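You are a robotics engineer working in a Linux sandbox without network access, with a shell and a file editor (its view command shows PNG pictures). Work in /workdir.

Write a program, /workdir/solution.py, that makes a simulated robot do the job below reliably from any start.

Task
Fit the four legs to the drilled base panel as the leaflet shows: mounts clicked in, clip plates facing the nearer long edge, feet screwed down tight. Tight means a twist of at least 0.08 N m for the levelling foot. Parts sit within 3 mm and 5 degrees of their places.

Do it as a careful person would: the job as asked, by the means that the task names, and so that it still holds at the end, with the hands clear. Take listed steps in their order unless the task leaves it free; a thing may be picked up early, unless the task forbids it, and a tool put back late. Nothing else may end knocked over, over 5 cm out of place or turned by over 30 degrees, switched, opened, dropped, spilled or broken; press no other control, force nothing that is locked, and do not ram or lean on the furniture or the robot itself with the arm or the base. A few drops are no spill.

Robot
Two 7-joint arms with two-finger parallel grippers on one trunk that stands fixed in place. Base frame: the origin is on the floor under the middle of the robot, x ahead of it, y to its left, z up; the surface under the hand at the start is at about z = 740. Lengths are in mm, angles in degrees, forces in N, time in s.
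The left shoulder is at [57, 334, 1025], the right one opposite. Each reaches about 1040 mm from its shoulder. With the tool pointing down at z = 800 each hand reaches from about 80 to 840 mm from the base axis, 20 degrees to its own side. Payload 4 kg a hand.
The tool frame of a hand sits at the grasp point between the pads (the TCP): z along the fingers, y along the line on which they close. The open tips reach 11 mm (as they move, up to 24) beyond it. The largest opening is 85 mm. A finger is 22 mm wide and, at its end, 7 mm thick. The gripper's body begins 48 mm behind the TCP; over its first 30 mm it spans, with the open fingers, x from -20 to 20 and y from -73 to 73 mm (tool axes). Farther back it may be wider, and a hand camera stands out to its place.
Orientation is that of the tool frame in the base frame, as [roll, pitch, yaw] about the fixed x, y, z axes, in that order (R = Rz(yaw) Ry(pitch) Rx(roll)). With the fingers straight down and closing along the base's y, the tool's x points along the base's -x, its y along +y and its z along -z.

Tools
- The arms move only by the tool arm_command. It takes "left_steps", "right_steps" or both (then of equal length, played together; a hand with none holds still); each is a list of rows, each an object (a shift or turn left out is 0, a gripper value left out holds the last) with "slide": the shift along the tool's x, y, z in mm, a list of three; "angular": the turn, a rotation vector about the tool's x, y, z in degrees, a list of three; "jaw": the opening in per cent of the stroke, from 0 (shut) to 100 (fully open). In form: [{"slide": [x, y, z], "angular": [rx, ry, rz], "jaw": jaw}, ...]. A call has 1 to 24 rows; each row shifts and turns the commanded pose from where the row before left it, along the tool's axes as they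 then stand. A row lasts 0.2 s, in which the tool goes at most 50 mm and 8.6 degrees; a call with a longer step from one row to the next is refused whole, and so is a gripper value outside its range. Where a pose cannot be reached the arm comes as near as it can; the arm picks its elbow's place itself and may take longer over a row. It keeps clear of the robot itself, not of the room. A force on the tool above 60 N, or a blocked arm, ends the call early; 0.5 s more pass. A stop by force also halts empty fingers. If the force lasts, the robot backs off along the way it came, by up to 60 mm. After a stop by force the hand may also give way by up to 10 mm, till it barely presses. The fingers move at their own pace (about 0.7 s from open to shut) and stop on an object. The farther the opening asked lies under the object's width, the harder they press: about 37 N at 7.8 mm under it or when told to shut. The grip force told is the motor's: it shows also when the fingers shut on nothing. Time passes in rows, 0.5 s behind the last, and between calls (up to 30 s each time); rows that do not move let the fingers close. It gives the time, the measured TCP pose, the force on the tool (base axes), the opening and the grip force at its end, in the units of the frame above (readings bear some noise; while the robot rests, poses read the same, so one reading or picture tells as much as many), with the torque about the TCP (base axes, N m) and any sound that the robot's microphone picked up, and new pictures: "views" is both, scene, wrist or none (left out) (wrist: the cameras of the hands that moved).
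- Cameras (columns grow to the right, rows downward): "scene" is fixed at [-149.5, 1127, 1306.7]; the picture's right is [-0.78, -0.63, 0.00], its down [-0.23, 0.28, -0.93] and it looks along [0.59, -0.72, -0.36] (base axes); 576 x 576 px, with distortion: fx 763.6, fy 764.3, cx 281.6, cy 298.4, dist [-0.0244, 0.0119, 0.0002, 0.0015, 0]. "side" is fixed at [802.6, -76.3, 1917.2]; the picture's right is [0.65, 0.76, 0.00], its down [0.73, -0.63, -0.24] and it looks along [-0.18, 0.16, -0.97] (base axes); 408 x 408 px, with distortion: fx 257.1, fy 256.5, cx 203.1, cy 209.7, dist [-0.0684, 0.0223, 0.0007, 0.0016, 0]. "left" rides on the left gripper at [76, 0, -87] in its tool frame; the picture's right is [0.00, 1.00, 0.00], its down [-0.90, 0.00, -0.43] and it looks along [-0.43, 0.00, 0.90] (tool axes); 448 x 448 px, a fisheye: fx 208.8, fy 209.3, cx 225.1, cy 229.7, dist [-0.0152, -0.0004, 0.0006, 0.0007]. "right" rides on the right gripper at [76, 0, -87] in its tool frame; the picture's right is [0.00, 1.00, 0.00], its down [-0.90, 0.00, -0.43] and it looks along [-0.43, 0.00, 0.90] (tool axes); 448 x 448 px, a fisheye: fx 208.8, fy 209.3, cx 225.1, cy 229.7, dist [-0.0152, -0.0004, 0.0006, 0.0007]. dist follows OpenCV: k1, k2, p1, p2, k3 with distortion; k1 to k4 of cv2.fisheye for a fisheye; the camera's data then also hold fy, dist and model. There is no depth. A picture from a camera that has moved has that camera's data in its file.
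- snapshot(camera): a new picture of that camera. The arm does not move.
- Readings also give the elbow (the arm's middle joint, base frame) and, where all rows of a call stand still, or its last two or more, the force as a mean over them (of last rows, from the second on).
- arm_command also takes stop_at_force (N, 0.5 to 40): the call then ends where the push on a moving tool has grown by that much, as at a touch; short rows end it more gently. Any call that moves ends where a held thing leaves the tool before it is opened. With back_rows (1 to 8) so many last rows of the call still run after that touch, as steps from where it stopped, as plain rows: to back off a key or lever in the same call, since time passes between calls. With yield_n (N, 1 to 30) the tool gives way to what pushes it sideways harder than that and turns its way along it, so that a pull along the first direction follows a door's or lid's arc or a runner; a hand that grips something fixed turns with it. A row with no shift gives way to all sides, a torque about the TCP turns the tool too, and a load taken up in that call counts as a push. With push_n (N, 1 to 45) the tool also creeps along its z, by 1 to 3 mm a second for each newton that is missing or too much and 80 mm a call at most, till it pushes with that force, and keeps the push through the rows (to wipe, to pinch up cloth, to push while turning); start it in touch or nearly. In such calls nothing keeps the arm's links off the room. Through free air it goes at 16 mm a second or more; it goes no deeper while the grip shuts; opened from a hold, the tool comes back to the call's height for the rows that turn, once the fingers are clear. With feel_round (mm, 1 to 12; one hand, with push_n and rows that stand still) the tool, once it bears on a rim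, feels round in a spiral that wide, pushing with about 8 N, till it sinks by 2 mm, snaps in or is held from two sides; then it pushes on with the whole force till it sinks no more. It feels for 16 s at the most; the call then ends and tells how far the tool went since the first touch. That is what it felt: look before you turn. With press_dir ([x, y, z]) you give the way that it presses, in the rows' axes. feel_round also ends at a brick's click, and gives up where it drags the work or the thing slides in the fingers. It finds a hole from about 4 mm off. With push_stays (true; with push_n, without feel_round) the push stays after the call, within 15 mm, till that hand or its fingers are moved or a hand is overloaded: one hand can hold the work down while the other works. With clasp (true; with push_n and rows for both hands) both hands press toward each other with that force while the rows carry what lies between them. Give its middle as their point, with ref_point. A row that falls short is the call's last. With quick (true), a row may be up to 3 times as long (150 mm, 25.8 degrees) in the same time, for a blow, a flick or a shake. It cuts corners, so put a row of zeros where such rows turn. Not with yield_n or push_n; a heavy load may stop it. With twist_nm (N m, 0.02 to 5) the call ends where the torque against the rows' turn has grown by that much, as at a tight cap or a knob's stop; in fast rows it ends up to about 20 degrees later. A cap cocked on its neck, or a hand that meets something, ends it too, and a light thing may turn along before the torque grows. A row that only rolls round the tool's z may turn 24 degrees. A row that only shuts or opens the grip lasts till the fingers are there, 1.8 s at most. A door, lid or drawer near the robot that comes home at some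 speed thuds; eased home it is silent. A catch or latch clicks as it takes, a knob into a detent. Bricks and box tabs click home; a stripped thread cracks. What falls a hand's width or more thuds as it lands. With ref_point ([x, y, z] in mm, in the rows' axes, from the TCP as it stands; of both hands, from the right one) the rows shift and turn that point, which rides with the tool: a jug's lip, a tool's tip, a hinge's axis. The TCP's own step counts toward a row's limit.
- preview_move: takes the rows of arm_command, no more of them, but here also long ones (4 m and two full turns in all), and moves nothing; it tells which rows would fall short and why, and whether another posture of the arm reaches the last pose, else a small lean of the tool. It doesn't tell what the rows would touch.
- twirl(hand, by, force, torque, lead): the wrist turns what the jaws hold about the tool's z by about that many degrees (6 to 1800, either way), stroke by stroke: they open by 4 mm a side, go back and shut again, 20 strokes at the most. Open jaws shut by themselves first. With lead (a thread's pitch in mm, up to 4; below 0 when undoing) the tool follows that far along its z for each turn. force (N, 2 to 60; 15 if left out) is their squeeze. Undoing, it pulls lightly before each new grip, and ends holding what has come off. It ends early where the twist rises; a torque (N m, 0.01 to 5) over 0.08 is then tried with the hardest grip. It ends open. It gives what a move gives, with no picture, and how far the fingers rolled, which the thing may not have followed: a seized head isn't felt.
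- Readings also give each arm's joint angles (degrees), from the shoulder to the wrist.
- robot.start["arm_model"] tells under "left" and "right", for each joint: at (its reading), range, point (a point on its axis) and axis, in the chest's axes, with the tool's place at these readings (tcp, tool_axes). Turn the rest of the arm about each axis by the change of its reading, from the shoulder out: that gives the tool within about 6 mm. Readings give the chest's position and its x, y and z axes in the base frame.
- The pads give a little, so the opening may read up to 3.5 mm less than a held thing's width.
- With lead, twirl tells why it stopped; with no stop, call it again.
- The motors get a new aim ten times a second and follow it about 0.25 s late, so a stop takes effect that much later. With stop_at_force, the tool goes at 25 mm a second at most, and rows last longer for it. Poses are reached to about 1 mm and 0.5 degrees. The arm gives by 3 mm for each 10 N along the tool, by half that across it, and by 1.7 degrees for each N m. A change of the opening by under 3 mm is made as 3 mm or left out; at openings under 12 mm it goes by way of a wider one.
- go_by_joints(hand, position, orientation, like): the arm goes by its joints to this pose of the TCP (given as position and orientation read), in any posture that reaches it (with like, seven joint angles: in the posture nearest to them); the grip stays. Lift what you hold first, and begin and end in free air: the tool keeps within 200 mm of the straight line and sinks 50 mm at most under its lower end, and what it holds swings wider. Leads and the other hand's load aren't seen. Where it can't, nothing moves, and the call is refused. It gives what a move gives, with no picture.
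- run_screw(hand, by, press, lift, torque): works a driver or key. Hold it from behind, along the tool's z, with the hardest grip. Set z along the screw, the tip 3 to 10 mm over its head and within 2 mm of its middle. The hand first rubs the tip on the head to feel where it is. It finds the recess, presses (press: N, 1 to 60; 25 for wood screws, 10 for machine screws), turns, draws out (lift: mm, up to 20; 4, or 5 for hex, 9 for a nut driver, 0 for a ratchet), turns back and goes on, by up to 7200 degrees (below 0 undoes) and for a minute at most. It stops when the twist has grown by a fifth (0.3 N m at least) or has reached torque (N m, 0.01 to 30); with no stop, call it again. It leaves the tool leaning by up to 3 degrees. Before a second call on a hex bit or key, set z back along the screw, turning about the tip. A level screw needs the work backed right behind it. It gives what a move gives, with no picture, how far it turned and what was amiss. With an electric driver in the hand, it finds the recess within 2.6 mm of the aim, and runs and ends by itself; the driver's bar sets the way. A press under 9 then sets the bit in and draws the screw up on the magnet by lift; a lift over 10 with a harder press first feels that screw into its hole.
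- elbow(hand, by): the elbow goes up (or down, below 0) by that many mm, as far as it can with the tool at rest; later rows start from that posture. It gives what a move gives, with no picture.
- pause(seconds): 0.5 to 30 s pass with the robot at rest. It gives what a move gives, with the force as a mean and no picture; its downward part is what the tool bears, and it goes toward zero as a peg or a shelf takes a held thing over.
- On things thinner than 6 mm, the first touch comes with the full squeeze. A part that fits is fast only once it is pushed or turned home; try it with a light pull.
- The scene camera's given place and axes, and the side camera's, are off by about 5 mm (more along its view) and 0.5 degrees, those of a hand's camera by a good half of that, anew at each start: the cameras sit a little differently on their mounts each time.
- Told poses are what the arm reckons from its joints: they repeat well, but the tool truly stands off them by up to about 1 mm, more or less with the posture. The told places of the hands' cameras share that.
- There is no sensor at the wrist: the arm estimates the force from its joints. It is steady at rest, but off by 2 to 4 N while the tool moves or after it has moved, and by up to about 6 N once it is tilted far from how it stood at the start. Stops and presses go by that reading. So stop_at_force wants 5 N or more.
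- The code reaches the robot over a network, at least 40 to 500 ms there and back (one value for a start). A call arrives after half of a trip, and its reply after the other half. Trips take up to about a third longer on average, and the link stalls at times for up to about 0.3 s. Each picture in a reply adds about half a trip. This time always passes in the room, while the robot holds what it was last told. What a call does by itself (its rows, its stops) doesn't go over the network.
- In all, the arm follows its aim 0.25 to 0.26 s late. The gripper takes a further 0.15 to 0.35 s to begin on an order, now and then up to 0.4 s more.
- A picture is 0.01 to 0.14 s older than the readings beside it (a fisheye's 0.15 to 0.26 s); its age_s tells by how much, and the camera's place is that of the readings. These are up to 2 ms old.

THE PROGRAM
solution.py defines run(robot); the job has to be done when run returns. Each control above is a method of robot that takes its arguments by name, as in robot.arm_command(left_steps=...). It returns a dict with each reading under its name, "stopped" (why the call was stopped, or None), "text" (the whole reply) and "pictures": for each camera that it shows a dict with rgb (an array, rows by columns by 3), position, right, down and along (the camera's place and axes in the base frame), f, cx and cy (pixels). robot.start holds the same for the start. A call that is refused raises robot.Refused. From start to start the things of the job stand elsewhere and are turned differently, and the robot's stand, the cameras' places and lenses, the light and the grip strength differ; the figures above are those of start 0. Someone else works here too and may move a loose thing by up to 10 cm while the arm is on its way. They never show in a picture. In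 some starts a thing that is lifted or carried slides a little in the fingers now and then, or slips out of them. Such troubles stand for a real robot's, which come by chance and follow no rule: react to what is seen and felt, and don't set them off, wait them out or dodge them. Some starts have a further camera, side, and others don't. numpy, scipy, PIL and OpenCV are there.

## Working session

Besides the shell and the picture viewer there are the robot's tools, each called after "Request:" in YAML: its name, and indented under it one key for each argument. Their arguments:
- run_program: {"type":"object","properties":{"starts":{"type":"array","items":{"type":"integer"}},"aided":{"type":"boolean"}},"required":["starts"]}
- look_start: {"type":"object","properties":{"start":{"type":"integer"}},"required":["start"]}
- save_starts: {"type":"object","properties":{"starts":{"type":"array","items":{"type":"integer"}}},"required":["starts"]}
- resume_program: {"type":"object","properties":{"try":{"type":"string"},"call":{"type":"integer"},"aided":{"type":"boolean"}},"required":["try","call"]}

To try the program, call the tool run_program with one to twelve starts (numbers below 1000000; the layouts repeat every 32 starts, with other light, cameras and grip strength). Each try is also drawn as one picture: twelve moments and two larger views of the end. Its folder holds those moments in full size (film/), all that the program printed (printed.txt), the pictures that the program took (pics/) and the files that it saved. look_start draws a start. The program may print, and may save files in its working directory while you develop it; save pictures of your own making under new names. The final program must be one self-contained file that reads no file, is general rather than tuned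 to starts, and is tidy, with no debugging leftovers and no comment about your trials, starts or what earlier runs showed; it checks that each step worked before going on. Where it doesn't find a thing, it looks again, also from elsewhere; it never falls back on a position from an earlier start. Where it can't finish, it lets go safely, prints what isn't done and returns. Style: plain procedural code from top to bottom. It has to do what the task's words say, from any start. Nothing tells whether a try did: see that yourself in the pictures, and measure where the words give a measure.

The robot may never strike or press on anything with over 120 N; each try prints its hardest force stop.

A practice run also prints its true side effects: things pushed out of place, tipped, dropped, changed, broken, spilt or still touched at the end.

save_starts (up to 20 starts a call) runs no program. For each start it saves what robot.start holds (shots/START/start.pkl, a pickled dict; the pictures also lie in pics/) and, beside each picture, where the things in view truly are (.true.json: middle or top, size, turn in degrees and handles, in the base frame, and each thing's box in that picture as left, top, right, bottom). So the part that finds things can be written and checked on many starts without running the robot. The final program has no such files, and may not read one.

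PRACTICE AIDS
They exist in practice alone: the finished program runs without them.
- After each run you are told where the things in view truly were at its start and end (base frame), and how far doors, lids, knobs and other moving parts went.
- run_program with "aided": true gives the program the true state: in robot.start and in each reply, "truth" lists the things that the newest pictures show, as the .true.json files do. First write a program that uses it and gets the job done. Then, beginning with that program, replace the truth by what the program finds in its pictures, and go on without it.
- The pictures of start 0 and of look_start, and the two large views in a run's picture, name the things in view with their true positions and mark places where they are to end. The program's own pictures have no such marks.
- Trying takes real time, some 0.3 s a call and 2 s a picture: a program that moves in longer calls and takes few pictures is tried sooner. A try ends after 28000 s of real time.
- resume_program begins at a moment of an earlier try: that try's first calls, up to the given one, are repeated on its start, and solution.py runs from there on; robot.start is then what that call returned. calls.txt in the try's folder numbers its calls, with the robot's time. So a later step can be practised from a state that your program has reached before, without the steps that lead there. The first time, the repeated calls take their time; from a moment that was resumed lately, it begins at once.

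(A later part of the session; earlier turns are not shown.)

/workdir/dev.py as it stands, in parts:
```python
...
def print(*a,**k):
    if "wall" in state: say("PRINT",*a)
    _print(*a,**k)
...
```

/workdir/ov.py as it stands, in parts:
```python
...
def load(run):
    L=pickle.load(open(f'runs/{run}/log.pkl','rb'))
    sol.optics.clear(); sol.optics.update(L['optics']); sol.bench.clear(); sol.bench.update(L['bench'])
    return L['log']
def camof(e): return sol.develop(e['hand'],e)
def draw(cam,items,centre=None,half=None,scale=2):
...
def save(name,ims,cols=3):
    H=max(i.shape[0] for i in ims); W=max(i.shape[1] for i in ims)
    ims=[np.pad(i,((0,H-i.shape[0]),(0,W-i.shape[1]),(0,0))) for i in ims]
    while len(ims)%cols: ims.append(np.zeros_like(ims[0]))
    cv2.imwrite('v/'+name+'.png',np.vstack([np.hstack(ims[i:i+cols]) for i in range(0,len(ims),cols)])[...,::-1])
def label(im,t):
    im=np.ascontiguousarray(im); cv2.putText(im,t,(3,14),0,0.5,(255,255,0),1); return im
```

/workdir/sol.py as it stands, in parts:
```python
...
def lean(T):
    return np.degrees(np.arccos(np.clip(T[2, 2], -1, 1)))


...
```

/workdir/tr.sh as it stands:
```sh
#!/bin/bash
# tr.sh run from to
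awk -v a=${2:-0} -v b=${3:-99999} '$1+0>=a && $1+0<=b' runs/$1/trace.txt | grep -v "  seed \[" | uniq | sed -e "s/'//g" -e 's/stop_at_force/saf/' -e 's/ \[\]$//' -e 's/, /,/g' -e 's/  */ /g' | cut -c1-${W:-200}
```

```bash
cd /workdir; W=230 ./tr.sh 021_start17 380 1200 | grep -v "^[0-9. ]* at \[" | head -150; cat ov.py; cat st.py
```

```text
 382.8 #36 pick tube [556.9,-217.8,740.4] y0.3 t[-0.0,0.0] -> [557.3,-217.9,740.3] y2.6 t[-0.0,0.0] 0.97
 388.4 r {saf: 12} [557.8,-218.3,816.6] [179.7,-0.2,32.4] F [-0.3,0.0,-0.7] gap 54.4 q4 91.3 q7 13.1
 390.2 carry 13 rows z [88,88,88,88,104,104,104]
 394.6 #37 aim
 394.6 hold tube [0.6,-0.3,-76.5] y150.2 t[-0.2,0.2] -> [1.0,-0.4,-76.3] y149.8 t[-0.2,0.3] 0.88
 394.6 seat tube [-0.41 0.67 -8.95] 0.9539000200272004
 398.1 r {saf: 8} [516.6,-78.7,860.3] [179.8,-0.2,120.4] F [-1.0,-0.9,0.2] gap 33.3 q4 85.8 q7 72.1
 400.3 r {push_n: 8} [517.1,-78.9,854.0] [179.8,-0.1,120.6] F [-2.9,-2.7,7.9] gap 33.3 q4 86.0 q7 72.1
 402.5 r {push_n: 8} [517.2,-78.8,853.9] [179.8,-0.1,120.7] F [-2.6,-2.8,8.1] gap 33.3 q4 86.0 q7 72.1
 404.8 r {push_n: 8} [517.2,-78.8,838.1] [179.9,0.0,124.2] F [-3.0,-2.2,8.7] gap 33.3 q4 86.8 q7 74.3
 407.4 r {push_n: 8} [517.1,-78.8,838.1] [179.8,0.0,124.2] F [-2.9,-2.2,8.5] gap 33.3 q4 86.9 q7 74.3
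 412.1 step tube near right 1
 415.7 #38 check
 415.7 seen tube [0.0,-0.1,-1.4] y0.0 t[0.3,-0.2] 0.99
 415.7 step tube far right 0
 415.7 plan direct inf
 415.7 plan staging 6.9 right tube [847.7,-135.0,740.2] y70.1 t[-0.1,-0.0] w 34 pitch 25 open 54 pick [ 845. -136. 817. -155. 11. -23. 0.] goal [ 574. 53. 833. -125. 21. -14. 0.] lean 0
 425.1 #39 pick tube [847.7,-135.0,740.2] y70.1 t[-0.1,-0.0] -> [847.4,-135.0,740.2] y115.2 t[-0.1,-0.0] 0.86
 432.5 r {saf: 12} [846.3,-136.2,817.2] [176.9,-26.5,70.0] F [-1.4,0.1,-0.6] gap 54.4 q4 13.1 q7 64.8
 434.5 carry 17 rows z [122,113,119,133,143,144,120,117,117]
 439.8 #40 stage
 439.8 hold tube [32.4,-3.4,-69.3] y-134.1 t[-25.5,2.7] -> [52.0,-3.4,-58.7] y-134.0 t[-37.8,2.3] 0.77
 444.2 r {saf: 6} [575.0,55.4,832.3] [176.6,-41.5,55.7] F [-1.0,-0.1,0.9] gap 33.9 q4 105.9 q7 31.5
 448.5 plan direct 9.7 right tube [574.9,55.3,756.3] y100.4 t[-0.0,-0.0] w 34 pitch 0 open 54 pick [575. 55. 832. -95. 0. -0. 0.] goal [ 693. -80. 837. -105. 0. 0. 0.] lean 0
 453.0 #41 pick tube [574.9,55.3,756.3] y100.4 t[-0.0,-0.0] -> [572.8,53.8,756.2] y101.8 t[0.0,0.0] 0.14
 453.0 PRINT far right leg,tube: things are not where they were
 453.0 step tube far right 1
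 457.8 #42 check
 457.8 seen tube [0.0,-0.0,0.0] y-0.0 t[0.0,0.0] 0.0
 483.2 things 16 [(f,671,419),(f,821,547),(c,479,516),(c,650,505),(t,574,57,90),(f,786,-235),(f,765,-402),(c,571,-283),(c,496,-361)]
 483.2 plan direct inf
 483.2 plan staging inf
 483.2 PRINT far right leg,tube: no tube was found that can be gripped
 483.2 step tube far right 2
 494.4 #49 check
 494.4 seen tube [0.0,-0.0,0.0] y-0.0 t[0.0,0.0] 0.0
 520.3 things 16 [(f,671,419),(f,821,547),(c,479,516),(c,650,505),(t,575,56,90),(f,765,-403),(f,787,-235),(c,497,-361),(c,571,-283)]
 520.3 plan direct inf
 520.3 plan staging inf
 520.3 PRINT far right leg,tube: no tube was found that can be gripped
 520.3 step tube far right 3
 532.3 #56 check
 532.3 seen tube [0.0,-0.0,0.0] y-0.0 t[0.0,0.0] 0.0
 558.5 things 16 [(f,671,419),(f,821,547),(c,479,516),(c,650,505),(t,574,57,90),(f,786,-236),(f,765,-402),(c,497,-361),(c,571,-283)]
 558.5 plan direct inf
 558.5 plan staging inf
 558.5 PRINT far right leg,tube: no tube was found that can be gripped
 558.5 step tube far right 4
 570.2 #63 check
 570.2 seen tube [0.0,-0.0,0.0] y-0.0 t[0.0,0.0] 0.0
 595.6 things 16 [(f,671,419),(f,821,547),(c,479,516),(c,650,505),(t,574,56,90),(f,786,-235),(f,765,-402),(c,571,-283),(c,496,-361)]
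 595.6 plan direct inf
 595.6 plan staging inf
 595.6 PRINT far right leg,tube: no tube was found that can be gripped
 595.6 step tube far right 5
 606.9 #70 check
 606.9 seen tube [0.0,-0.0,0.0] y-0.0 t[0.0,0.0] 0.0
 633.2 things 16 [(f,671,419),(f,821,547),(c,479,516),(c,650,505),(f,786,-236),(f,765,-403),(c,496,-361),(c,571,-283),(t,521,-11,95)]
 633.2 plan direct inf
 633.2 plan staging 18.6 left tube [521.7,-11.1,775.8] y102.0 t[34.7,45.3] w 34 pitch 52 open 54 pick [570. 49. 785. 234. -32. 29. 0.] goal [559. 96. 833. 177. -3. -52. -0.] lean 0
 649.3 #77 pick tube [521.7,-11.1,775.8] y102.0 t[34.7,45.3] -> [519.7,-13.6,775.8] y100.7 t[35.7,44.6] 0.6
 656.4 l {saf: 12} [568.8,45.9,785.1] [-174.0,42.7,54.8] F [-0.6,-1.6,-0.5] gap 54.4 q4 49.9 q7 -48.6
 658.4 carry 19 rows z [101,106,106,109,120,123,121]
 664.9 #78 stage
 664.9 hold tube [50.1,0.3,-59.5] y-134.9 t[-45.1,-0.2] -> [50.1,0.3,-59.5] y-134.9 t[-45.1,-0.2] 0.3
 668.0 l {saf: 6} [559.0,95.5,830.1] [-179.4,-52.0,-3.6] F [2.6,0.7,-0.9] gap 33.6 q4 127.9 q7 -2.4
 698.5 things 15 [(f,786,-236),(f,765,-403),(c,496,-361),(c,571,-283),(f,821,547),(f,671,419),(c,479,516),(c,650,505)]
 720.1 things 15 [(f,786,-236),(f,765,-403),(c,496,-361),(c,571,-283),(f,821,547),(f,671,419),(c,479,516),(c,650,505)]
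 720.1 plan direct inf
 720.1 plan staging inf
 720.1 PRINT far right leg,tube: no tube was found that can be gripped
 720.1 step tube far right 6
 732.8 #88 check
 732.8 seen tube [0.0,-0.0,0.0] y-0.0 t[0.0,0.0] 0.0
 762.7 things 16 [(f,786,-236),(f,765,-403),(c,496,-361),(c,571,-283),(f,671,419),(f,821,547),(c,479,516),(c,650,505),(t,578,94)]
 762.7 plan direct 10.1 right tube [578.2,94.3,746.1] y74.4 t[0.1,0.2] w 34 pitch 0 open 54 pick [ 578. 95. 822. -151. -0. 0. 0.] goal [ 693. -80. 837. -135. 0. 0. 0.] lean 0
 780.7 #95 pick tube [578.2,94.3,746.1] y74.4 t[0.1,0.2] -> [578.5,95.7,746.1] y74.0 t[0.1,0.2] 0.53
 786.2 r {saf: 12} [578.8,96.5,821.4] [179.8,0.2,28.9] F [-0.1,0.3,-0.1] gap 54.4 q4 43.8 q7 -21.2
 788.2 carry 11 rows z [103,103,103,103,103,103,103,103,107,107,107]
 791.9 #96 aim
 791.9 hold tube [0.3,-0.1,-75.7] y-134.9 t[-0.0,0.1] -> [1.8,-0.1,-81.2] y-135.1 t[-5.4,0.1] 0.39
 791.9 carry 3 rows z [130,130,130]
 794.3 seat tube [ 0.46 0.49 -8.93] 0.9686685929034459
 797.3 r {saf: 8} [689.0,-82.9,865.4] [179.6,-5.3,45.3] F [-0.1,-0.2,-1.5] gap 33.9 q4 49.9 q7 11.0
 799.6 r {push_n: 8} [689.0,-83.2,848.4] [179.5,-5.2,45.2] F [-3.0,-1.7,8.7] gap 33.9 q4 51.0 q7 10.6
 802.2 r {push_n: 8} [688.8,-83.3,848.4] [179.4,-5.4,45.2] F [-0.9,-0.8,6.7] gap 33.9 q4 51.5 q7 10.5
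 804.8 r {push_n: 10} [689.2,-83.1,848.4] [179.5,-5.2,45.2] F [-3.0,-1.9,9.3] gap 33.9 q4 50.9 q7 10.6
 807.4 r {push_n: 14} [689.2,-83.1,848.4] [179.5,-5.3,45.2] F [-3.2,-1.8,13.8] gap 33.9 q4 51.2 q7 10.6
 811.9 step tube far right 7
 817.2 #97 check
 817.2 seen tube [0.1,0.4,-2.0] y-0.0 t[0.0,0.0] 0.41
 843.8 things 15 [(f,671,419),(f,821,547),(c,479,516),(c,650,505),(f,786,-235),(f,765,-402),(c,496,-361),(c,571,-283)]
 876.3 things 15 [(f,786,-235),(f,765,-402),(c,496,-361),(c,571,-283),(f,671,419),(f,821,547),(c,479,516),(c,651,505)]
 876.3 plan direct inf
 876.3 plan staging inf
 876.3 PRINT far right leg,tube: no tube was found that can be gripped
 876.3 step tube far right 8
 887.8 #110 check
 887.8 seen tube [-0.0,0.3,-2.7] y-0.0 t[0.0,0.1] 0.4
 918.0 things 15 [(f,786,-235),(f,765,-402),(c,496,-361),(c,571,-283),(f,821,547),(f,671,419),(c,479,516),(c,650,505)]
 951.0 things 15 [(f,821,547),(f,671,419),(c,479,516),(c,650,505),(f,786,-236),(f,765,-403),(c,496,-361),(c,571,-283)]
 951.0 plan direct inf
 951.0 plan staging inf
 951.0 PRINT far right leg,tube: no tube was found that can be gripped
 951.0 step tube far right 9
 961.0 #123 check
 961.0 seen tube [-0.1,0.3,-2.3] y0.0 t[0.0,0.1] 0.4
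 986.6 things 15 [(f,821,547),(f,671,419),(c,479,516),(c,650,505),(f,786,-236),(f,765,-403),(c,571,-283),(c,496,-361)]
1020.0 things 15 [(f,786,-236),(f,765,-403),(c,571,-283),(c,496,-361),(f,821,547),(f,671,419),(c,479,516),(c,650,505)]
1020.0 plan direct inf
1020.0 plan staging inf
1020.0 PRINT far right leg,tube: no tube was found that can be gripped
1020.0 step tube far right 10
1031.1 #136 check
1031.1 seen tube [0.2,-0.2,-2.8] y0.0 t[0.1,0.1] 0.4
1061.2 things 15 [(f,786,-236),(f,765,-403),(c,571,-283),(c,496,-361),(f,671,419),(f,821,547),(c,479,516),(c,650,505)]
1093.4 things 15 [(f,671,419),(f,821,547),(c,479,516),(c,650,505),(f,765,-403),(f,786,-235),(c,571,-283),(c,496,-361)]
1093.4 plan direct inf
1093.4 plan staging inf
1093.4 PRINT far right leg,tube: no tube was found that can be gripped
1093.4 step tube far right 11
1103.4 #149 check
1103.4 seen tube [-0.2,0.3,-2.2] y0.0 t[0.0,0.2] 0.4
1129.5 things 15 [(f,671,419),(f,821,547),(c,479,516),(c,650,505),(f,786,-235),(f,765,-402),(c,496,-361),(c,571,-283)]
1160.6 things 15 [(f,786,-235),(f,765,-402),(c,496,-361),(c,571,-283),(f,671,419),(f,821,548),(c,479,516),(c,650,505)]
1160.6 plan direct inf
1160.6 plan staging inf
1160.6 PRINT far right leg,tube: no tube was found that can be gripped
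1167.7 PRINT Not done: tube of the far right leg,clip of the far right leg,clip of the near right leg,clip of the far left leg,clip of the near left leg,foot of the near left leg,foot of the far left leg,foot of the near right leg
1167.7 end wall 1433 joints [-58. -27. -82. 24. -47. -36. -87.] [104. 67. 114. 128. 56. 99. 168.]
import pickle, sys, cv2, numpy as np, importlib
import sol
from sol import *
def load(run):
    L=pickle.load(open(f'runs/{run}/log.pkl','rb'))
    sol.optics.clear(); sol.optics.update(L['optics']); sol.bench.clear(); sol.bench.update(L['bench'])
    return L['log']
def camof(e): return sol.develop(e['hand'],e)
def draw(cam,items,centre=None,half=None,scale=2):
    im=cv2.resize(cam['rgb'],None,fx=scale,fy=scale,interpolation=cv2.INTER_CUBIC).copy()
    for kind,T,col in items:
        p=contour(kind,T,cam['eye'])[0]
        for u,v in (project(cam,p)+0.5)*scale-0.5:
            if 0<=u<im.shape[1] and 0<=v<im.shape[0]: im[int(round(v))%im.shape[0],int(round(u))%im.shape[1]]=col
    if centre is not None:
        u,v=(project(cam,centre)*scale).astype(int); h=half*scale
        im=np.pad(im,((h,h),(h,h),(0,0)))[max(v,0):max(v,0)+2*h,max(u,0):max(u,0)+2*h]
    return im
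def save(name,ims,cols=3):
    H=max(i.shape[0] for i in ims); W=max(i.shape[1] for i in ims)
    ims=[np.pad(i,((0,H-i.shape[0]),(0,W-i.shape[1]),(0,0))) for i in ims]
    while len(ims)%cols: ims.append(np.zeros_like(ims[0]))
    cv2.imwrite('v/'+name+'.png',np.vstack([np.hstack(ims[i:i+cols]) for i in range(0,len(ims),cols)])[...,::-1])
def label(im,t):
    im=np.ascontiguousarray(im); cv2.putText(im,t,(3,14),0,0.5,(255,255,0),1); return im
# insertion statistics: heights after each push, per part
import sys,re,glob
for f in sorted(glob.glob(f'runs/{sys.argv[1]}*/trace.txt')):
    o=[]; cur=None; opt=''
    for l in open(f):
        w=l.split()
        if len(w)>4 and w[1]=='step':
            if w[2] in sys.argv[2:]: cur=w[2]; o.append('|' if w[5]=='0' else '')
            else: cur=None
        elif not cur or len(w)<2: continue
        elif 'push_n' in l: opt=('F' if 'feel_round' in l else '')+re.search(r"push_n': (\d+)",l).group(1)+('*' if 'snap' in l else '')
        elif w[1]=='at': o.append(opt+':'+re.findall(r'-?\d+\.\d+',l)[3])
        elif w[1]=='PRINT': o.append('!')
        elif 'twirl' in l: o.append('T')
    print(f.split('/')[1][9:],re.sub(' +',' ',' '.join(o))[:420])
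```

```bash
cd /workdir; cat > t60.py <<'E'
from ov import *
L=load('021_start17')
ims=[]
for k in map(int,sys.argv[1:]):
    e=L[k]; cam=camof(e)
    tr=[t for t in e['truth'] or [] if 'tube' in str(t).lower()]
    print(k,e['tag'],[(t.get('name'),t.get('middle'),t.get('turn'),{k:v for k,v in t.items() if k not in('name','middle','turn','box','size')}) for t in tr])
    items=[]
    if e['tag'] in('stage','aim'): items=[('tube',cam['tool']@e['info'][1],(255,0,0))]
    ims.append(label(draw(cam,items,scale=1),f"{k} {e['tag']}"))
save('a',ims)
E
OMP_NUM_THREADS=1 python t60.py 40 41 77 78 95 96 97 | cut -c1-1200
```

```text
40 stage [('leg tube', None, None, {'centre': [517.0, 230.0, 804.0], 'yaw': 180.0, 'tilt': 0, 'foot_top_z': [761.0, 846.0]}), ('leg tube', None, None, {'centre': [517.0, -80.0, 804.0], 'yaw': -89.0, 'tilt': 0, 'foot_top_z': [761.0, 846.0]}), ('leg tube', None, None, {'centre': [693.0, 230.0, 804.0], 'yaw': -91.0, 'tilt': 0, 'foot_top_z': [761.0, 846.0]}), ('leg tube', None, None, {'centre': [576.0, 53.0, 813.0], 'yaw': 146.0, 'tilt': 3, 'foot_top_z': [769.0, 856.0]})]
41 pick [('leg tube', None, None, {'centre': [517.0, 230.0, 804.0], 'yaw': 180.0, 'tilt': 0, 'foot_top_z': [761.0, 846.0]}), ('leg tube', None, None, {'centre': [517.0, -80.0, 804.0], 'yaw': -89.0, 'tilt': 0, 'foot_top_z': [761.0, 846.0]}), ('leg tube', None, None, {'centre': [693.0, 230.0, 804.0], 'yaw': -91.0, 'tilt': 0, 'foot_top_z': [761.0, 846.0]}), ('leg tube', None, None, {'centre': [549.0, 23.0, 773.0], 'yaw': 141.0, 'tilt': 90, 'foot_top_z': [753.0, 793.0]})]
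77 pick [('leg tube', None, None, {'centre': [517.0, 230.0, 804.0], 'yaw': 180.0, 'tilt': 0, 'foot_top_z': [761.0, 846.0]}), ('leg tube', None, None, {'centre': [517.0, -80.0, 804.0], 'yaw': -89.0, 'tilt': 0, 'foot_top_z': [761.0, 846.0]}), ('leg tube', None, None, {'centre': [693.0, 230.0, 804.0], 'yaw': -91.0, 'tilt': 0, 'foot_top_z': [761.0, 846.0]}), ('leg tube', None, None, {'centre': [549.0, 23.0, 773.0], 'yaw': 141.0, 'tilt': 90, 'foot_top_z': [753.0, 793.0]})]
78 stage [('leg tube', None, None, {'centre': [517.0, 230.0, 804.0], 'yaw': 180.0, 'tilt': 0, 'foot_top_z': [761.0, 846.0]}), ('leg tube', None, None, {'centre': [517.0, -80.0, 804.0], 'yaw': -89.0, 'tilt': 0, 'foot_top_z': [761.0, 846.0]}), ('leg tube', None, None, {'centre': [693.0, 230.0, 804.0], 'yaw': -91.0, 'tilt': 0, 'foot_top_z': [761.0, 846.0]}), ('leg tube', None, None, {'centre': [574.0, 94.0, 817.0], 'yaw': 71.0, 'tilt': 175, 'foot_top_z': [773.0, 861.0]})]
95 pick []
96 aim [('leg tube', None, None, {'centre': [517.0, 230.0, 804.0], 'yaw': 180.0, 'tilt': 0, 'foot_top_z': [761.0, 846.0]}), ('leg tube', None, None, {'centre': [517.0, -80.0, 804.0], 'yaw': -89.0, 'tilt': 0, 'foot_top_z': [761.0, 846.0]}), ('leg tube', None, None, {'centre': [693.0, 230.0, 804.0], 'yaw': -91.0, 'tilt': 0, 'foot_top_z': [761.0, 846.0]}), ('leg tube', None, None, {'centre': [642.0, -130.0, 846.0], 'yaw': 87.0, 'tilt': 180, 'foot_top_z': [804.0, 889.0]})]
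97 check [('leg tube', None, None, {'centre': [517.0, 230.0, 804.0], 'yaw': 180.0, 'tilt': 0, 'foot_top_z': [761.0, 846.0]}), ('leg tube', None, None, {'centre': [517.0, -80.0, 804.0], 'yaw': -89.0, 'tilt': 0, 'foot_top_z': [761.0, 846.0]}), ('leg tube', None, None, {'centre': [693.0, 230.0, 804.0], 'yaw': -91.0, 'tilt': 0, 'foot_top_z': [761.0, 846.0]}), ('leg tube', None, None, {'centre': [694.0, -79.0, 824.0], 'yaw': 88.0, 'tilt': 180, 'foot_top_z': [781.0, 866.0]})]
```

View /workdir/v/a.png

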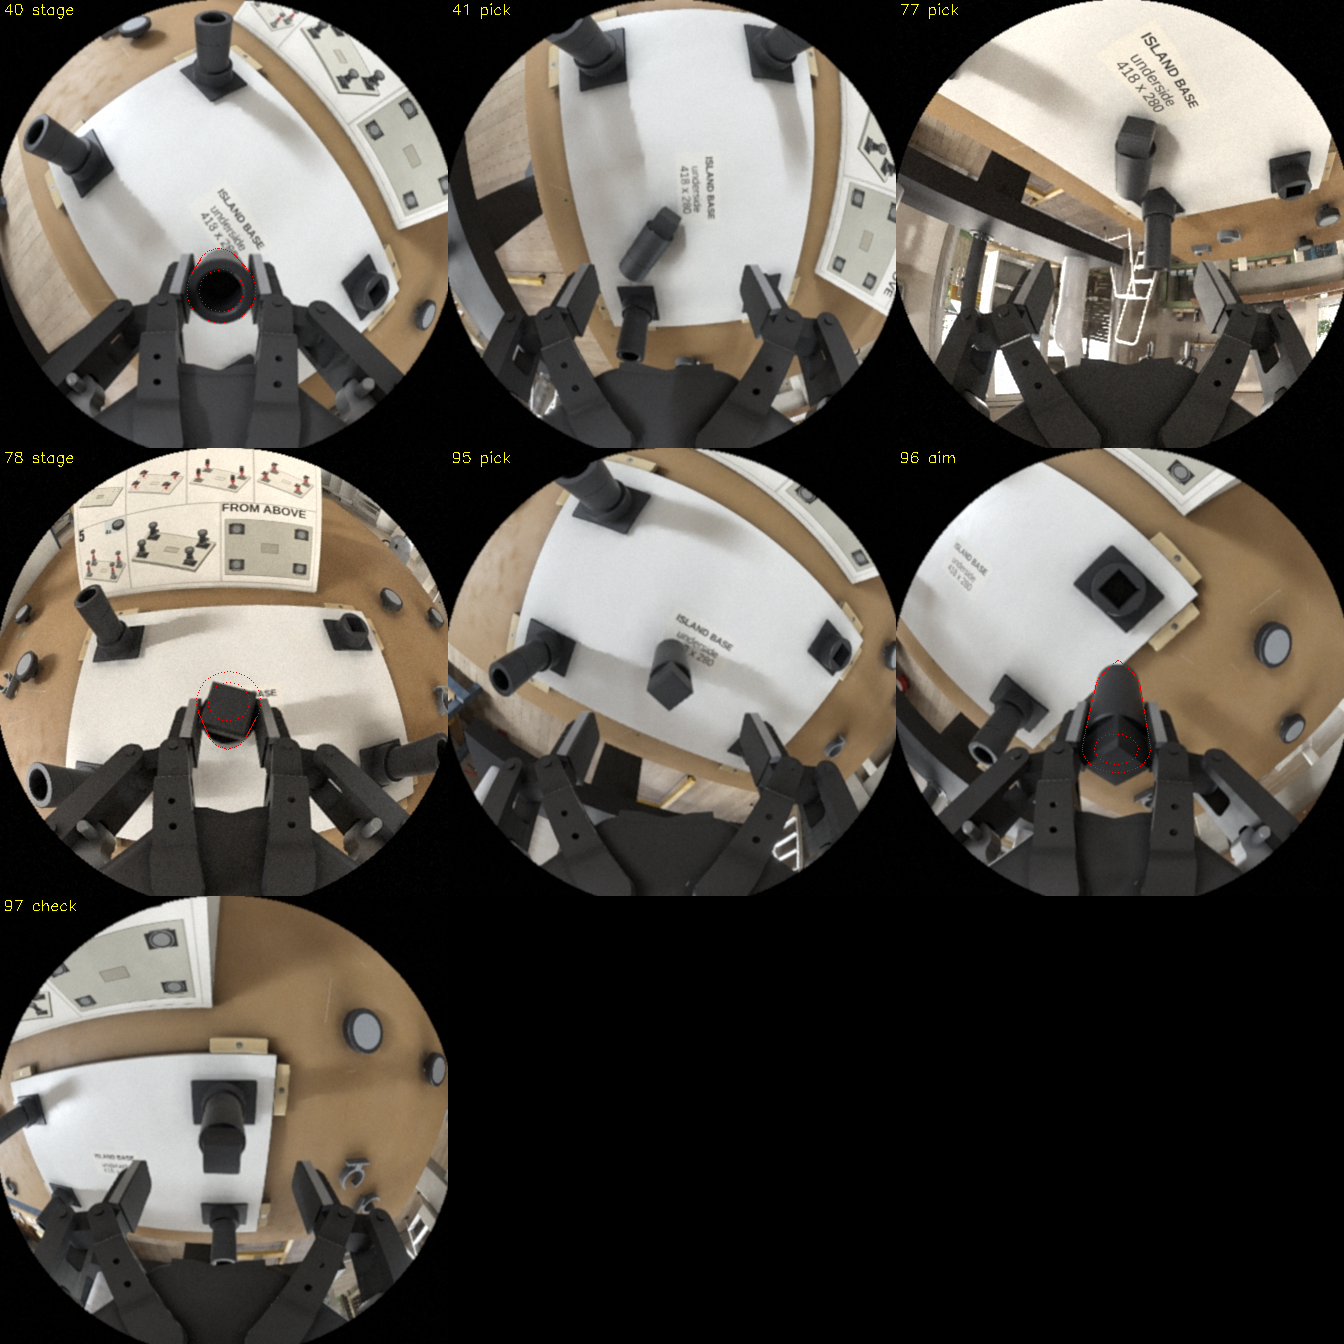

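```bash
cd /workdir; cat t33.py; echo ------; cat t53.py; echo ------; cat t56.py; echo -----; grep -h " hold " runs/021*/trace.txt | awk '{print $3, $NF}' | sort -k1,1 -k2,2n | awk '{a[$1]=a[$1]" "$2} END{for(k in a) print k, a[k]}' | cut -c1-330
```

```text
from ov import *
from t20 import CEN
NM={'leg mount':'mount','leg tube':'tube','kickboard clip':'clip','levelling foot':'foot'}
out=[]
import glob
for s in sorted(x[5:] for r in sys.argv[1:] for x in glob.glob(f'runs/{r}_*')):
    L=load(s); o=[]
    for i,e in enumerate(L):
        if e['tag'] in('aim','stage') and e['truth'] and (s!='012_start29' or i<74):
            k,hold=e['info'][:2]; T=e['tool']@hold; c=apply(T,CEN[k])
            tr=[t for t in e['truth'] if NM.get(t['name'])==k]
            if not tr: continue
            t=min(tr,key=lambda t:np.linalg.norm(c-t['centre'])); d=e['tool'][:3,:3].T@(t['centre']-c)
            dy=wrap(t['yaw']-heading(T)-(90 if k=='clip' else 0),PARTS[k]['period']) if k!='foot' else 0
            cam=camof(e); cam.pop('truth'); out.append(dict(s=s,i=i,cam=cam,kind=k,hold=hold,true=np.array(t['centre']),tilt=t['tilt'],yaw=t['yaw'],things=e['things'],tag=e['tag'],d=d))
            if np.abs(d).max()>2.2 or abs(dy)>5 or abs(t['tilt']-lean(T))>2: o.append(f"#{i}{k[0]} {d.round(1).tolist()} y{dy:.0f} t{t['tilt']}/{lean(T):.0f}")
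            else: o.append('.')
    print(s,' '.join(o).replace(', ',','))
pickle.dump(out,open('holds.pkl','wb'))
------
from ov import *
from t20 import CEN
from multiprocessing import Pool
H=[h for h in pickle.load(open('holds.pkl','rb'))]
GC={'mount':(0,0,24),'tube':(0,0,72),'clip':(0,0,13),'foot':(0,0,23)}
def all_fits(a):
    h,(dx,dz,rot)=a
    kind,cam=h['kind'],h['cam']; tool=cam['tool']; ax=tool[:3,:3]; T=tool@h['hold']
    c=apply(T,GC[kind]); T=frame(-ax@(dx,0,dz))@frame(c,turn(-rot*ax[:,1]))@frame(-c)@T; c=apply(T,GC[kind])
    others=[(PARTS[t['kind']]['solids'],t['T']) for t in h['things'] if np.linalg.norm(t['T'][:2,3]-T[:2,3])<220]
    out=[]
    for g,starts,spread in (
        (0,[(0,0,0)],(0.5,0.5,1.5,0.2,0.2,1)),
        (1,[(0,z,0) for z in(4,8,12,16)],(0.5,0.5,3,0.2,0.2,1)),
        (2,[(-6,0,0),(-3,3,0),(3,3,0),(6,6,0),(0,10,0)],(3,0.5,3,0.2,0.2,1)),
        (3,[(0,2,r) for r in(-22,-10,10,22)],(2,0.5,2,0.2,6,1))):
        for x,z,r in starts:
            F,q=fit_part(kind,frame(c+ax@(x,0,z),turn(r*ax[:,1]))@frame(-c)@T,[cam],spread,others,axes=ax)
            e=ax.T@(apply(F,CEN[kind])-h['true'])
            out.append(np.r_[g,q,e,abs(lean(F)-h['tilt']),np.abs(apply(F,wire(kind))-apply(T,wire(kind))).max()])
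    return np.array(out)
if __name__=='__main__':
    rng=np.random.default_rng(0)
    good=[h for h in H if np.abs(h['d']).max()<2.2 and h['tilt']<2]
    C=[(h,(0,0,0)) for h in H]+[(h,[(0,rng.uniform(3,13),0),(rng.uniform(-6,6),rng.uniform(0,8),0),(0,0,rng.choice([-1,1])*rng.uniform(6,25))][i%3]) for i,h in enumerate(good)]
    with Pool(2) as p: R=p.map(all_fits,C,4)
    pickle.dump([(h['kind'],h['s'],h['i'],h['d'],h['tilt'],p,r) for (h,p),r in zip(C,R)],open('hf.pkl','wb'))
------
import pickle,numpy as np,sys
D=pickle.load(open('hf.pkl','rb'))
def ev(pen):
    print(pen)
    for k in('mount','tube','clip','foot'):
        o=[]
        for name,sel in(('none',lambda d,t,p:not any(p) and np.abs(d).max()<2.2 and t<2),('down',lambda d,t,p:p[1] and not p[0]),('xz',lambda d,t,p:p[0]),('rot',lambda d,t,p:p[2]),('real',lambda d,t,p:not any(p) and not(np.abs(d).max()<2.2 and t<2))):
            E=[]
            for kind,s,i,d,t,p,r in D:
                if kind==k and sel(d,t,p):
                    b=r[np.argmax(r[:,1]-np.array(pen)[r[:,0].astype(int)])]; E.append(b)
            if not E: continue
            E=np.array(E); lat=np.hypot(E[:,2],E[:,3]); bad=(lat>1.6)|(E[:,5]>3)
            o.append(f"{name} {len(E)}: bad {bad.sum()} (unflagged {(bad&(E[:,6]<=3)).sum()}) flag {(E[:,6]>3).sum()} max {lat.max():.1f}")
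        print('  ',k,' | '.join(o))
for p in eval(sys.argv[1]): ev(p)
-----
clip  0.52 0.59 0.63 0.64 0.65 0.68 0.69 0.69 0.69 0.7 0.7 0.71 0.71 0.72 0.72 0.73 0.73 0.73 0.73 0.73 0.74 0.75 0.75 0.75 0.75 0.75 0.76 0.77 0.77 0.78 0.78 0.78 0.79 0.79 0.8 0.81 0.82
foot  0.94 0.94 0.96 0.97 0.97 0.98 0.98 0.99 0.99 0.99 0.99 0.99 1.0 1.0 1.0 1.0 1.0 1.0 1.0 1.0 1.0 1.0 1.0 1.0 1.0 1.0 1.0 1.0 1.0 1.0 1.0 1.0 1.0 1.0 1.0 1.0 1.0 1.0 1.0 1.0 1.0 1.0 1.0 1.0 1.0
tube  0.3 0.39 0.55 0.68 0.69 0.74 0.77 0.78 0.78 0.8 0.8 0.8 0.81 0.82 0.82 0.82 0.82 0.82 0.83 0.83 0.85 0.85 0.86 0.88 0.88 0.88 0.88 0.88 0.88 0.88 0.88 0.89 0.89 0.9 0.9 0.9 0.91 0.91 0.92 0.92 0.92 0.93 0.94 0.95 0.99 1.0
mount  0.8 0.86 0.87 0.9 0.91 0.92 0.92 0.93 0.93 0.94 0.94 0.94 0.94 0.94 0.94 0.95 0.95 0.95 0.95 0.96 0.96 0.96 0.98 0.99 0.99 0.99 0.99 0.99 0.99 0.99 0.99 0.99 1.0 1.0 1.0 1.0 1.0 1.0 1.0 1.0 1.0
```

```bash
cd /workdir; cp holds.pkl holds_old.pkl; OMP_NUM_THREADS=1 python t33.py 012 014 021 | sed -e 's/\. //g' | cut -c1-260; cat > t61.py <<'E'
from t53 import *
H=[h for h in H if h['tag']=='stage' or h['tilt']>2 or np.abs(h['d']).max()>=2.2]
with Pool(2) as p: R=p.map(all_fits,[(h,(0,0,0)) for h in H])
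for h,r in zip(H,R):
    o=[]
    for g in range(4):
        b=r[r[:,0]==g]; b=b[b[:,1].argmax()]; o.append(f"{b[1]:.2f} e{np.linalg.norm(b[2:5]):4.1f} t{b[5]:4.1f}")
    print(h['s'],h['i'],h['tag'],h['kind'],h['d'].round(1),h['tilt'],round(180-lean(h['cam']['tool'])),' | '.join(o))
E
OMP_NUM_THREADS=1 python t61.py
```

```text
012_start0 #25m [0.4,-0.2,6.9] y1 t0/0 .
012_start1 .
012_start10 .
012_start11 .
012_start12 .
012_start17 #25m [-0.7,0.4,3.9] y0 t0/0 #40t [-0.4,0.1,-0.1] y-21 t0/0 .
012_start19 .
012_start29 .
014_start0 #49c [-0.2,-0.8,-0.7] y3 t3/0 #63f [-4.6,0.1,3.3] y0 t0/0 #64f [-1.1,0.1,3.2] y0 t20/1 #65f [-0.4,-0.5,0.6] y0 t17/21 .
014_start10 .
014_start11 .
014_start12 .
014_start17 #40t [-0.5,0.4,0.7] y-24 t0/0 #42t [-1.8,0.3,3.6] y-3 t1/0 .
014_start29 .
021_start17 #22m [-0.8,-0.2,5.3] y-0 t0/0 #40t [-0.1,1.7,-0.8] y-44 t3/0 #78t [2.9,0.5,-3.4] y29 t175/0 #96t [-0.6,0.1,-9.5] y-3 t180/0
021_start34 #25m [-0.5,0.8,3.8] y-0 t1/0 #40t [-0.9,1.4,3.6] y-1 t0/0 .
021_start35 .
021_start36 .
021_start37 #34t [0.1,-0.3,0.3] y24 t0/0 .
021_start38 .
021_start39 .
021_start40 .
021_start41 #28m [-0.7,-0.2,7.0] y-0 t0/0 #31t [0.1,-0.8,-0.3] y25 t0/0 #49c [-1.0,0.2,0.1] y-7 t2/0 .
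021_start45 .
012_start0 25 aim mount [ 0.4 -0.2  6.9] 0 1 0.95 e 0.5 t 0.2 | 0.96 e 0.8 t 0.2 | 0.95 e 1.2 t 0.2 | 0.96 e 0.8 t 0.1
012_start11 52 stage clip [ 0.8 -0.1  0.4] 0 0 0.59 e 1.1 t 0.3 | 0.61 e 1.1 t 0.3 | 0.61 e 1.3 t 0.3 | 0.60 e 1.6 t 8.2
012_start17 25 aim mount [-0.7  0.4  3.9] 0 0 0.99 e 0.5 t 0.1 | 0.99 e 0.4 t 0.1 | 0.99 e 1.4 t 0.1 | 0.99 e 0.9 t 0.6
012_start17 40 stage tube [-0.4  0.1 -0.1] 0 25 0.94 e 0.5 t 0.2 | 0.94 e 0.5 t 0.2 | 0.95 e 1.0 t 0.2 | 0.97 e11.1 t15.7
012_start19 66 stage foot [-0.7 -0.3  0.7] 0 15 0.97 e 1.6 t 0.2 | 0.97 e 1.3 t 0.2 | 0.97 e 0.8 t 0.2 | 0.97 e 0.8 t 0.1
012_start19 74 stage foot [-0.1  0.1  1.2] 0 25 0.99 e 1.3 t 0.5 | 0.99 e 1.1 t 0.5 | 0.99 e 1.3 t 0.5 | 0.99 e 0.8 t 0.6
014_start0 49 aim clip [-0.2 -0.8 -0.7] 3 1 0.70 e 0.6 t 3.0 | 0.71 e 1.3 t 3.0 | 0.72 e 4.2 t 3.0 | 0.76 e 1.0 t 0.8
014_start0 58 stage foot [-0.8 -0.3  0.1] 0 25 1.00 e 1.5 t 0.1 | 1.00 e 1.4 t 0.1 | 1.00 e 1.5 t 0.1 | 1.00 e 1.6 t 1.6
014_start0 63 aim foot [-4.6  0.1  3.3] 0 0 0.78 e 5.6 t 0.2 | 0.79 e 5.4 t 0.2 | 1.00 e 1.4 t 0.3 | 1.00 e 0.7 t 0.2
014_start0 64 aim foot [-1.1  0.1  3.2] 20 1 0.25 e 1.6 t19.5 | 0.27 e 1.2 t19.5 | 0.31 e10.9 t19.4 | 0.64 e 5.1 t 3.4
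014_start0 65 stage foot [-0.4 -0.5  0.6] 17 0 0.86 e 1.3 t 3.5 | 0.90 e 0.8 t 3.5 | 0.91 e 1.2 t 3.4 | 0.99 e 1.6 t 0.4
014_start10 58 stage foot [-0.7  0.1 -1.3] 0 10 0.98 e 0.5 t 0.3 | 0.98 e 0.4 t 0.3 | 0.98 e 0.7 t 0.2 | 0.98 e 0.9 t 0.2
014_start10 66 stage foot [ 0.1 -0.2 -0.2] 0 25 0.98 e 0.7 t 0.1 | 0.99 e 0.7 t 0.1 | 1.00 e 2.2 t 0.1 | 0.98 e 1.2 t 1.0
014_start11 66 stage foot [0.1 0.1 0.2] 0 25 1.00 e 0.7 t 0.1 | 1.00 e 0.7 t 0.1 | 1.00 e 1.6 t 0.1 | 1.00 e 0.6 t 1.6
014_start11 74 stage foot [-0.2 -0.6 -0.4] 0 25 1.00 e 0.8 t 0.2 | 1.00 e 0.8 t 0.2 | 1.00 e 1.2 t 0.2 | 1.00 e 1.3 t 0.9
014_start12 80 stage foot [-0.3  0.4 -0.2] 1 25 0.92 e 0.8 t 0.8 | 0.93 e 0.7 t 0.8 | 0.98 e 1.9 t 0.8 | 0.96 e 0.7 t 0.4
014_start17 40 stage tube [-0.5  0.4  0.7] 0 25 0.88 e 0.9 t 0.2 | 0.88 e 0.7 t 0.1 | 0.90 e 0.4 t 0.1 | 0.95 e 5.6 t 7.7
014_start17 42 aim tube [-1.8  0.3  3.6] 1 0 0.78 e 1.9 t 0.9 | 0.82 e 1.3 t 0.8 | 0.93 e 3.1 t 0.9 | 0.92 e 0.6 t 0.1
014_start29 55 stage foot [0.1 0.1 0.3] 0 20 0.90 e 0.7 t 0.2 | 0.90 e 0.7 t 0.2 | 0.92 e 1.9 t 0.2 | 0.96 e 1.8 t 1.8
014_start29 60 stage foot [-0.4 -0.1  0. ] 0 25 0.99 e 1.4 t 0.2 | 0.99 e 1.2 t 0.2 | 1.00 e 1.7 t 0.2 | 1.00 e 1.4 t 0.9
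014_start29 68 stage foot [-0.4  0.5 -0.5] 0 25 0.98 e 0.4 t 0.3 | 0.99 e 0.5 t 0.3 | 1.00 e 1.9 t 0.3 | 1.00 e 1.0 t 1.8
021_start17 22 aim mount [-0.8 -0.2  5.3] 0 0 0.95 e 0.7 t 0.0 | 0.95 e 0.5 t 0.0 | 0.95 e 0.8 t 0.0 | 0.95 e 0.6 t 0.1
021_start17 40 stage tube [-0.1  1.7 -0.8] 3 26 0.66 e 1.8 t 2.3 | 0.66 e 1.9 t 2.4 | 0.66 e 3.5 t 2.3 | 0.94 e 5.2 t 2.6
021_start17 78 stage tube [ 2.9  0.5 -3.4] 175 52 0.30 e 4.3 t174.8 | 0.23 e 9.3 t174.6 | 0.32 e 9.0 t174.9 | 0.40 e14.3 t148.7
021_start17 96 aim tube [-0.6  0.1 -9.5] 180 0 0.31 e11.9 t179.9 | 0.44 e17.0 t179.9 | 0.45 e14.6 t179.9 | 0.54 e15.5 t174.6
021_start34 25 aim mount [-0.5  0.8  3.8] 1 1 0.94 e 0.7 t 0.5 | 0.94 e 1.3 t 0.5 | 0.94 e 2.0 t 0.5 | 0.94 e 1.4 t 0.5
021_start34 40 aim tube [-0.9  1.4  3.6] 0 5 0.77 e 3.1 t 0.4 | 0.85 e 1.7 t 0.5 | 0.84 e 1.2 t 0.4 | 0.86 e 8.1 t 1.5
021_start34 60 stage clip [ 0.5  0.  -0.4] 1 0 0.63 e 0.4 t 0.9 | 0.63 e 0.6 t 0.9 | 0.63 e 0.4 t 0.9 | 0.63 e 0.3 t 0.7
021_start34 74 stage foot [-0.1  0.1 -0.3] 0 20 0.96 e 0.5 t 0.1 | 0.98 e 0.7 t 0.1 | 0.98 e 1.5 t 0.1 | 0.99 e 2.0 t 1.4
021_start35 42 stage tube [ 0.4 -0.1 -0.6] 0 20 0.95 e 0.9 t 0.6 | 0.95 e 1.2 t 0.6 | 0.95 e 1.9 t 0.5 | 0.95 e 1.8 t 0.6
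021_start35 74 stage foot [ 0.5 -0.7  0.4] 0 35 0.97 e 1.1 t 0.1 | 0.98 e 1.2 t 0.1 | 0.99 e 2.1 t 0.1 | 0.99 e 0.9 t 4.7
021_start37 34 stage tube [ 0.1 -0.3  0.3] 0 35 0.88 e 0.6 t 0.2 | 0.87 e 0.6 t 0.2 | 0.88 e 0.5 t 0.2 | 0.91 e 7.9 t11.1
021_start37 42 stage tube [0.1 0.4 0.1] 1 20 0.92 e 0.5 t 0.5 | 0.93 e 0.5 t 0.5 | 0.93 e 1.1 t 0.5 | 0.96 e 2.3 t 0.1
021_start37 62 stage foot [-0.7  0.7  0.4] 0 25 1.00 e 1.0 t 0.2 | 1.00 e 0.9 t 0.2 | 1.00 e 0.5 t 0.2 | 1.00 e 0.5 t 0.6
021_start38 22 stage mount [-0.2  0.7 -0.3] 0 30 0.80 e 0.7 t 0.3 | 0.80 e 0.7 t 0.3 | 0.80 e 0.9 t 0.4 | 0.80 e 0.9 t 0.5
021_start38 75 stage foot [ 0.8  0.1 -0.8] 0 25 0.98 e 1.1 t 0.4 | 0.99 e 1.6 t 0.5 | 0.99 e 1.8 t 0.4 | 1.00 e 1.5 t 1.7
021_start39 42 stage tube [0.  0.6 0.2] 0 30 0.93 e 0.6 t 0.6 | 0.93 e 0.6 t 0.6 | 0.94 e 2.4 t 0.6 | 1.00 e11.3 t16.0
021_start39 77 stage foot [-0.1 -0.4  1.1] 0 30 0.99 e 1.5 t 0.1 | 0.99 e 1.4 t 0.1 | 0.99 e 1.3 t 0.1 | 0.99 e 1.2 t 0.1
021_start40 64 stage foot [ 0.1 -0.2 -0.3] 0 15 0.98 e 0.8 t 0.3 | 0.98 e 0.8 t 0.3 | 1.00 e 2.3 t 0.3 | 1.00 e 1.7 t 0.5
021_start41 28 aim mount [-0.7 -0.2  7. ] 0 0 0.92 e 1.4 t 0.2 | 0.93 e 0.7 t 0.2 | 0.92 e 0.5 t 0.2 | 0.93 e 0.7 t 0.3
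021_start41 56 stage foot [-0.2 -0.7  0. ] 0 15 0.94 e 1.0 t 0.2 | 0.94 e 1.0 t 0.2 | 0.94 e 1.0 t 0.2 | 0.95 e 1.4 t 0.8
021_start41 61 stage foot [-0.5 -0.5 -0.6] 0 20 0.94 e 0.7 t 0.2 | 0.94 e 0.6 t 0.2 | 0.97 e 1.9 t 0.2 | 0.98 e 1.6 t 0.8
021_start45 64 stage foot [0.2 0.2 0.8] 0 25 1.00 e 0.4 t 0.2 | 1.00 e 0.4 t 0.2 | 1.00 e 0.7 t 0.2 | 1.00 e 0.7 t 0.7
```

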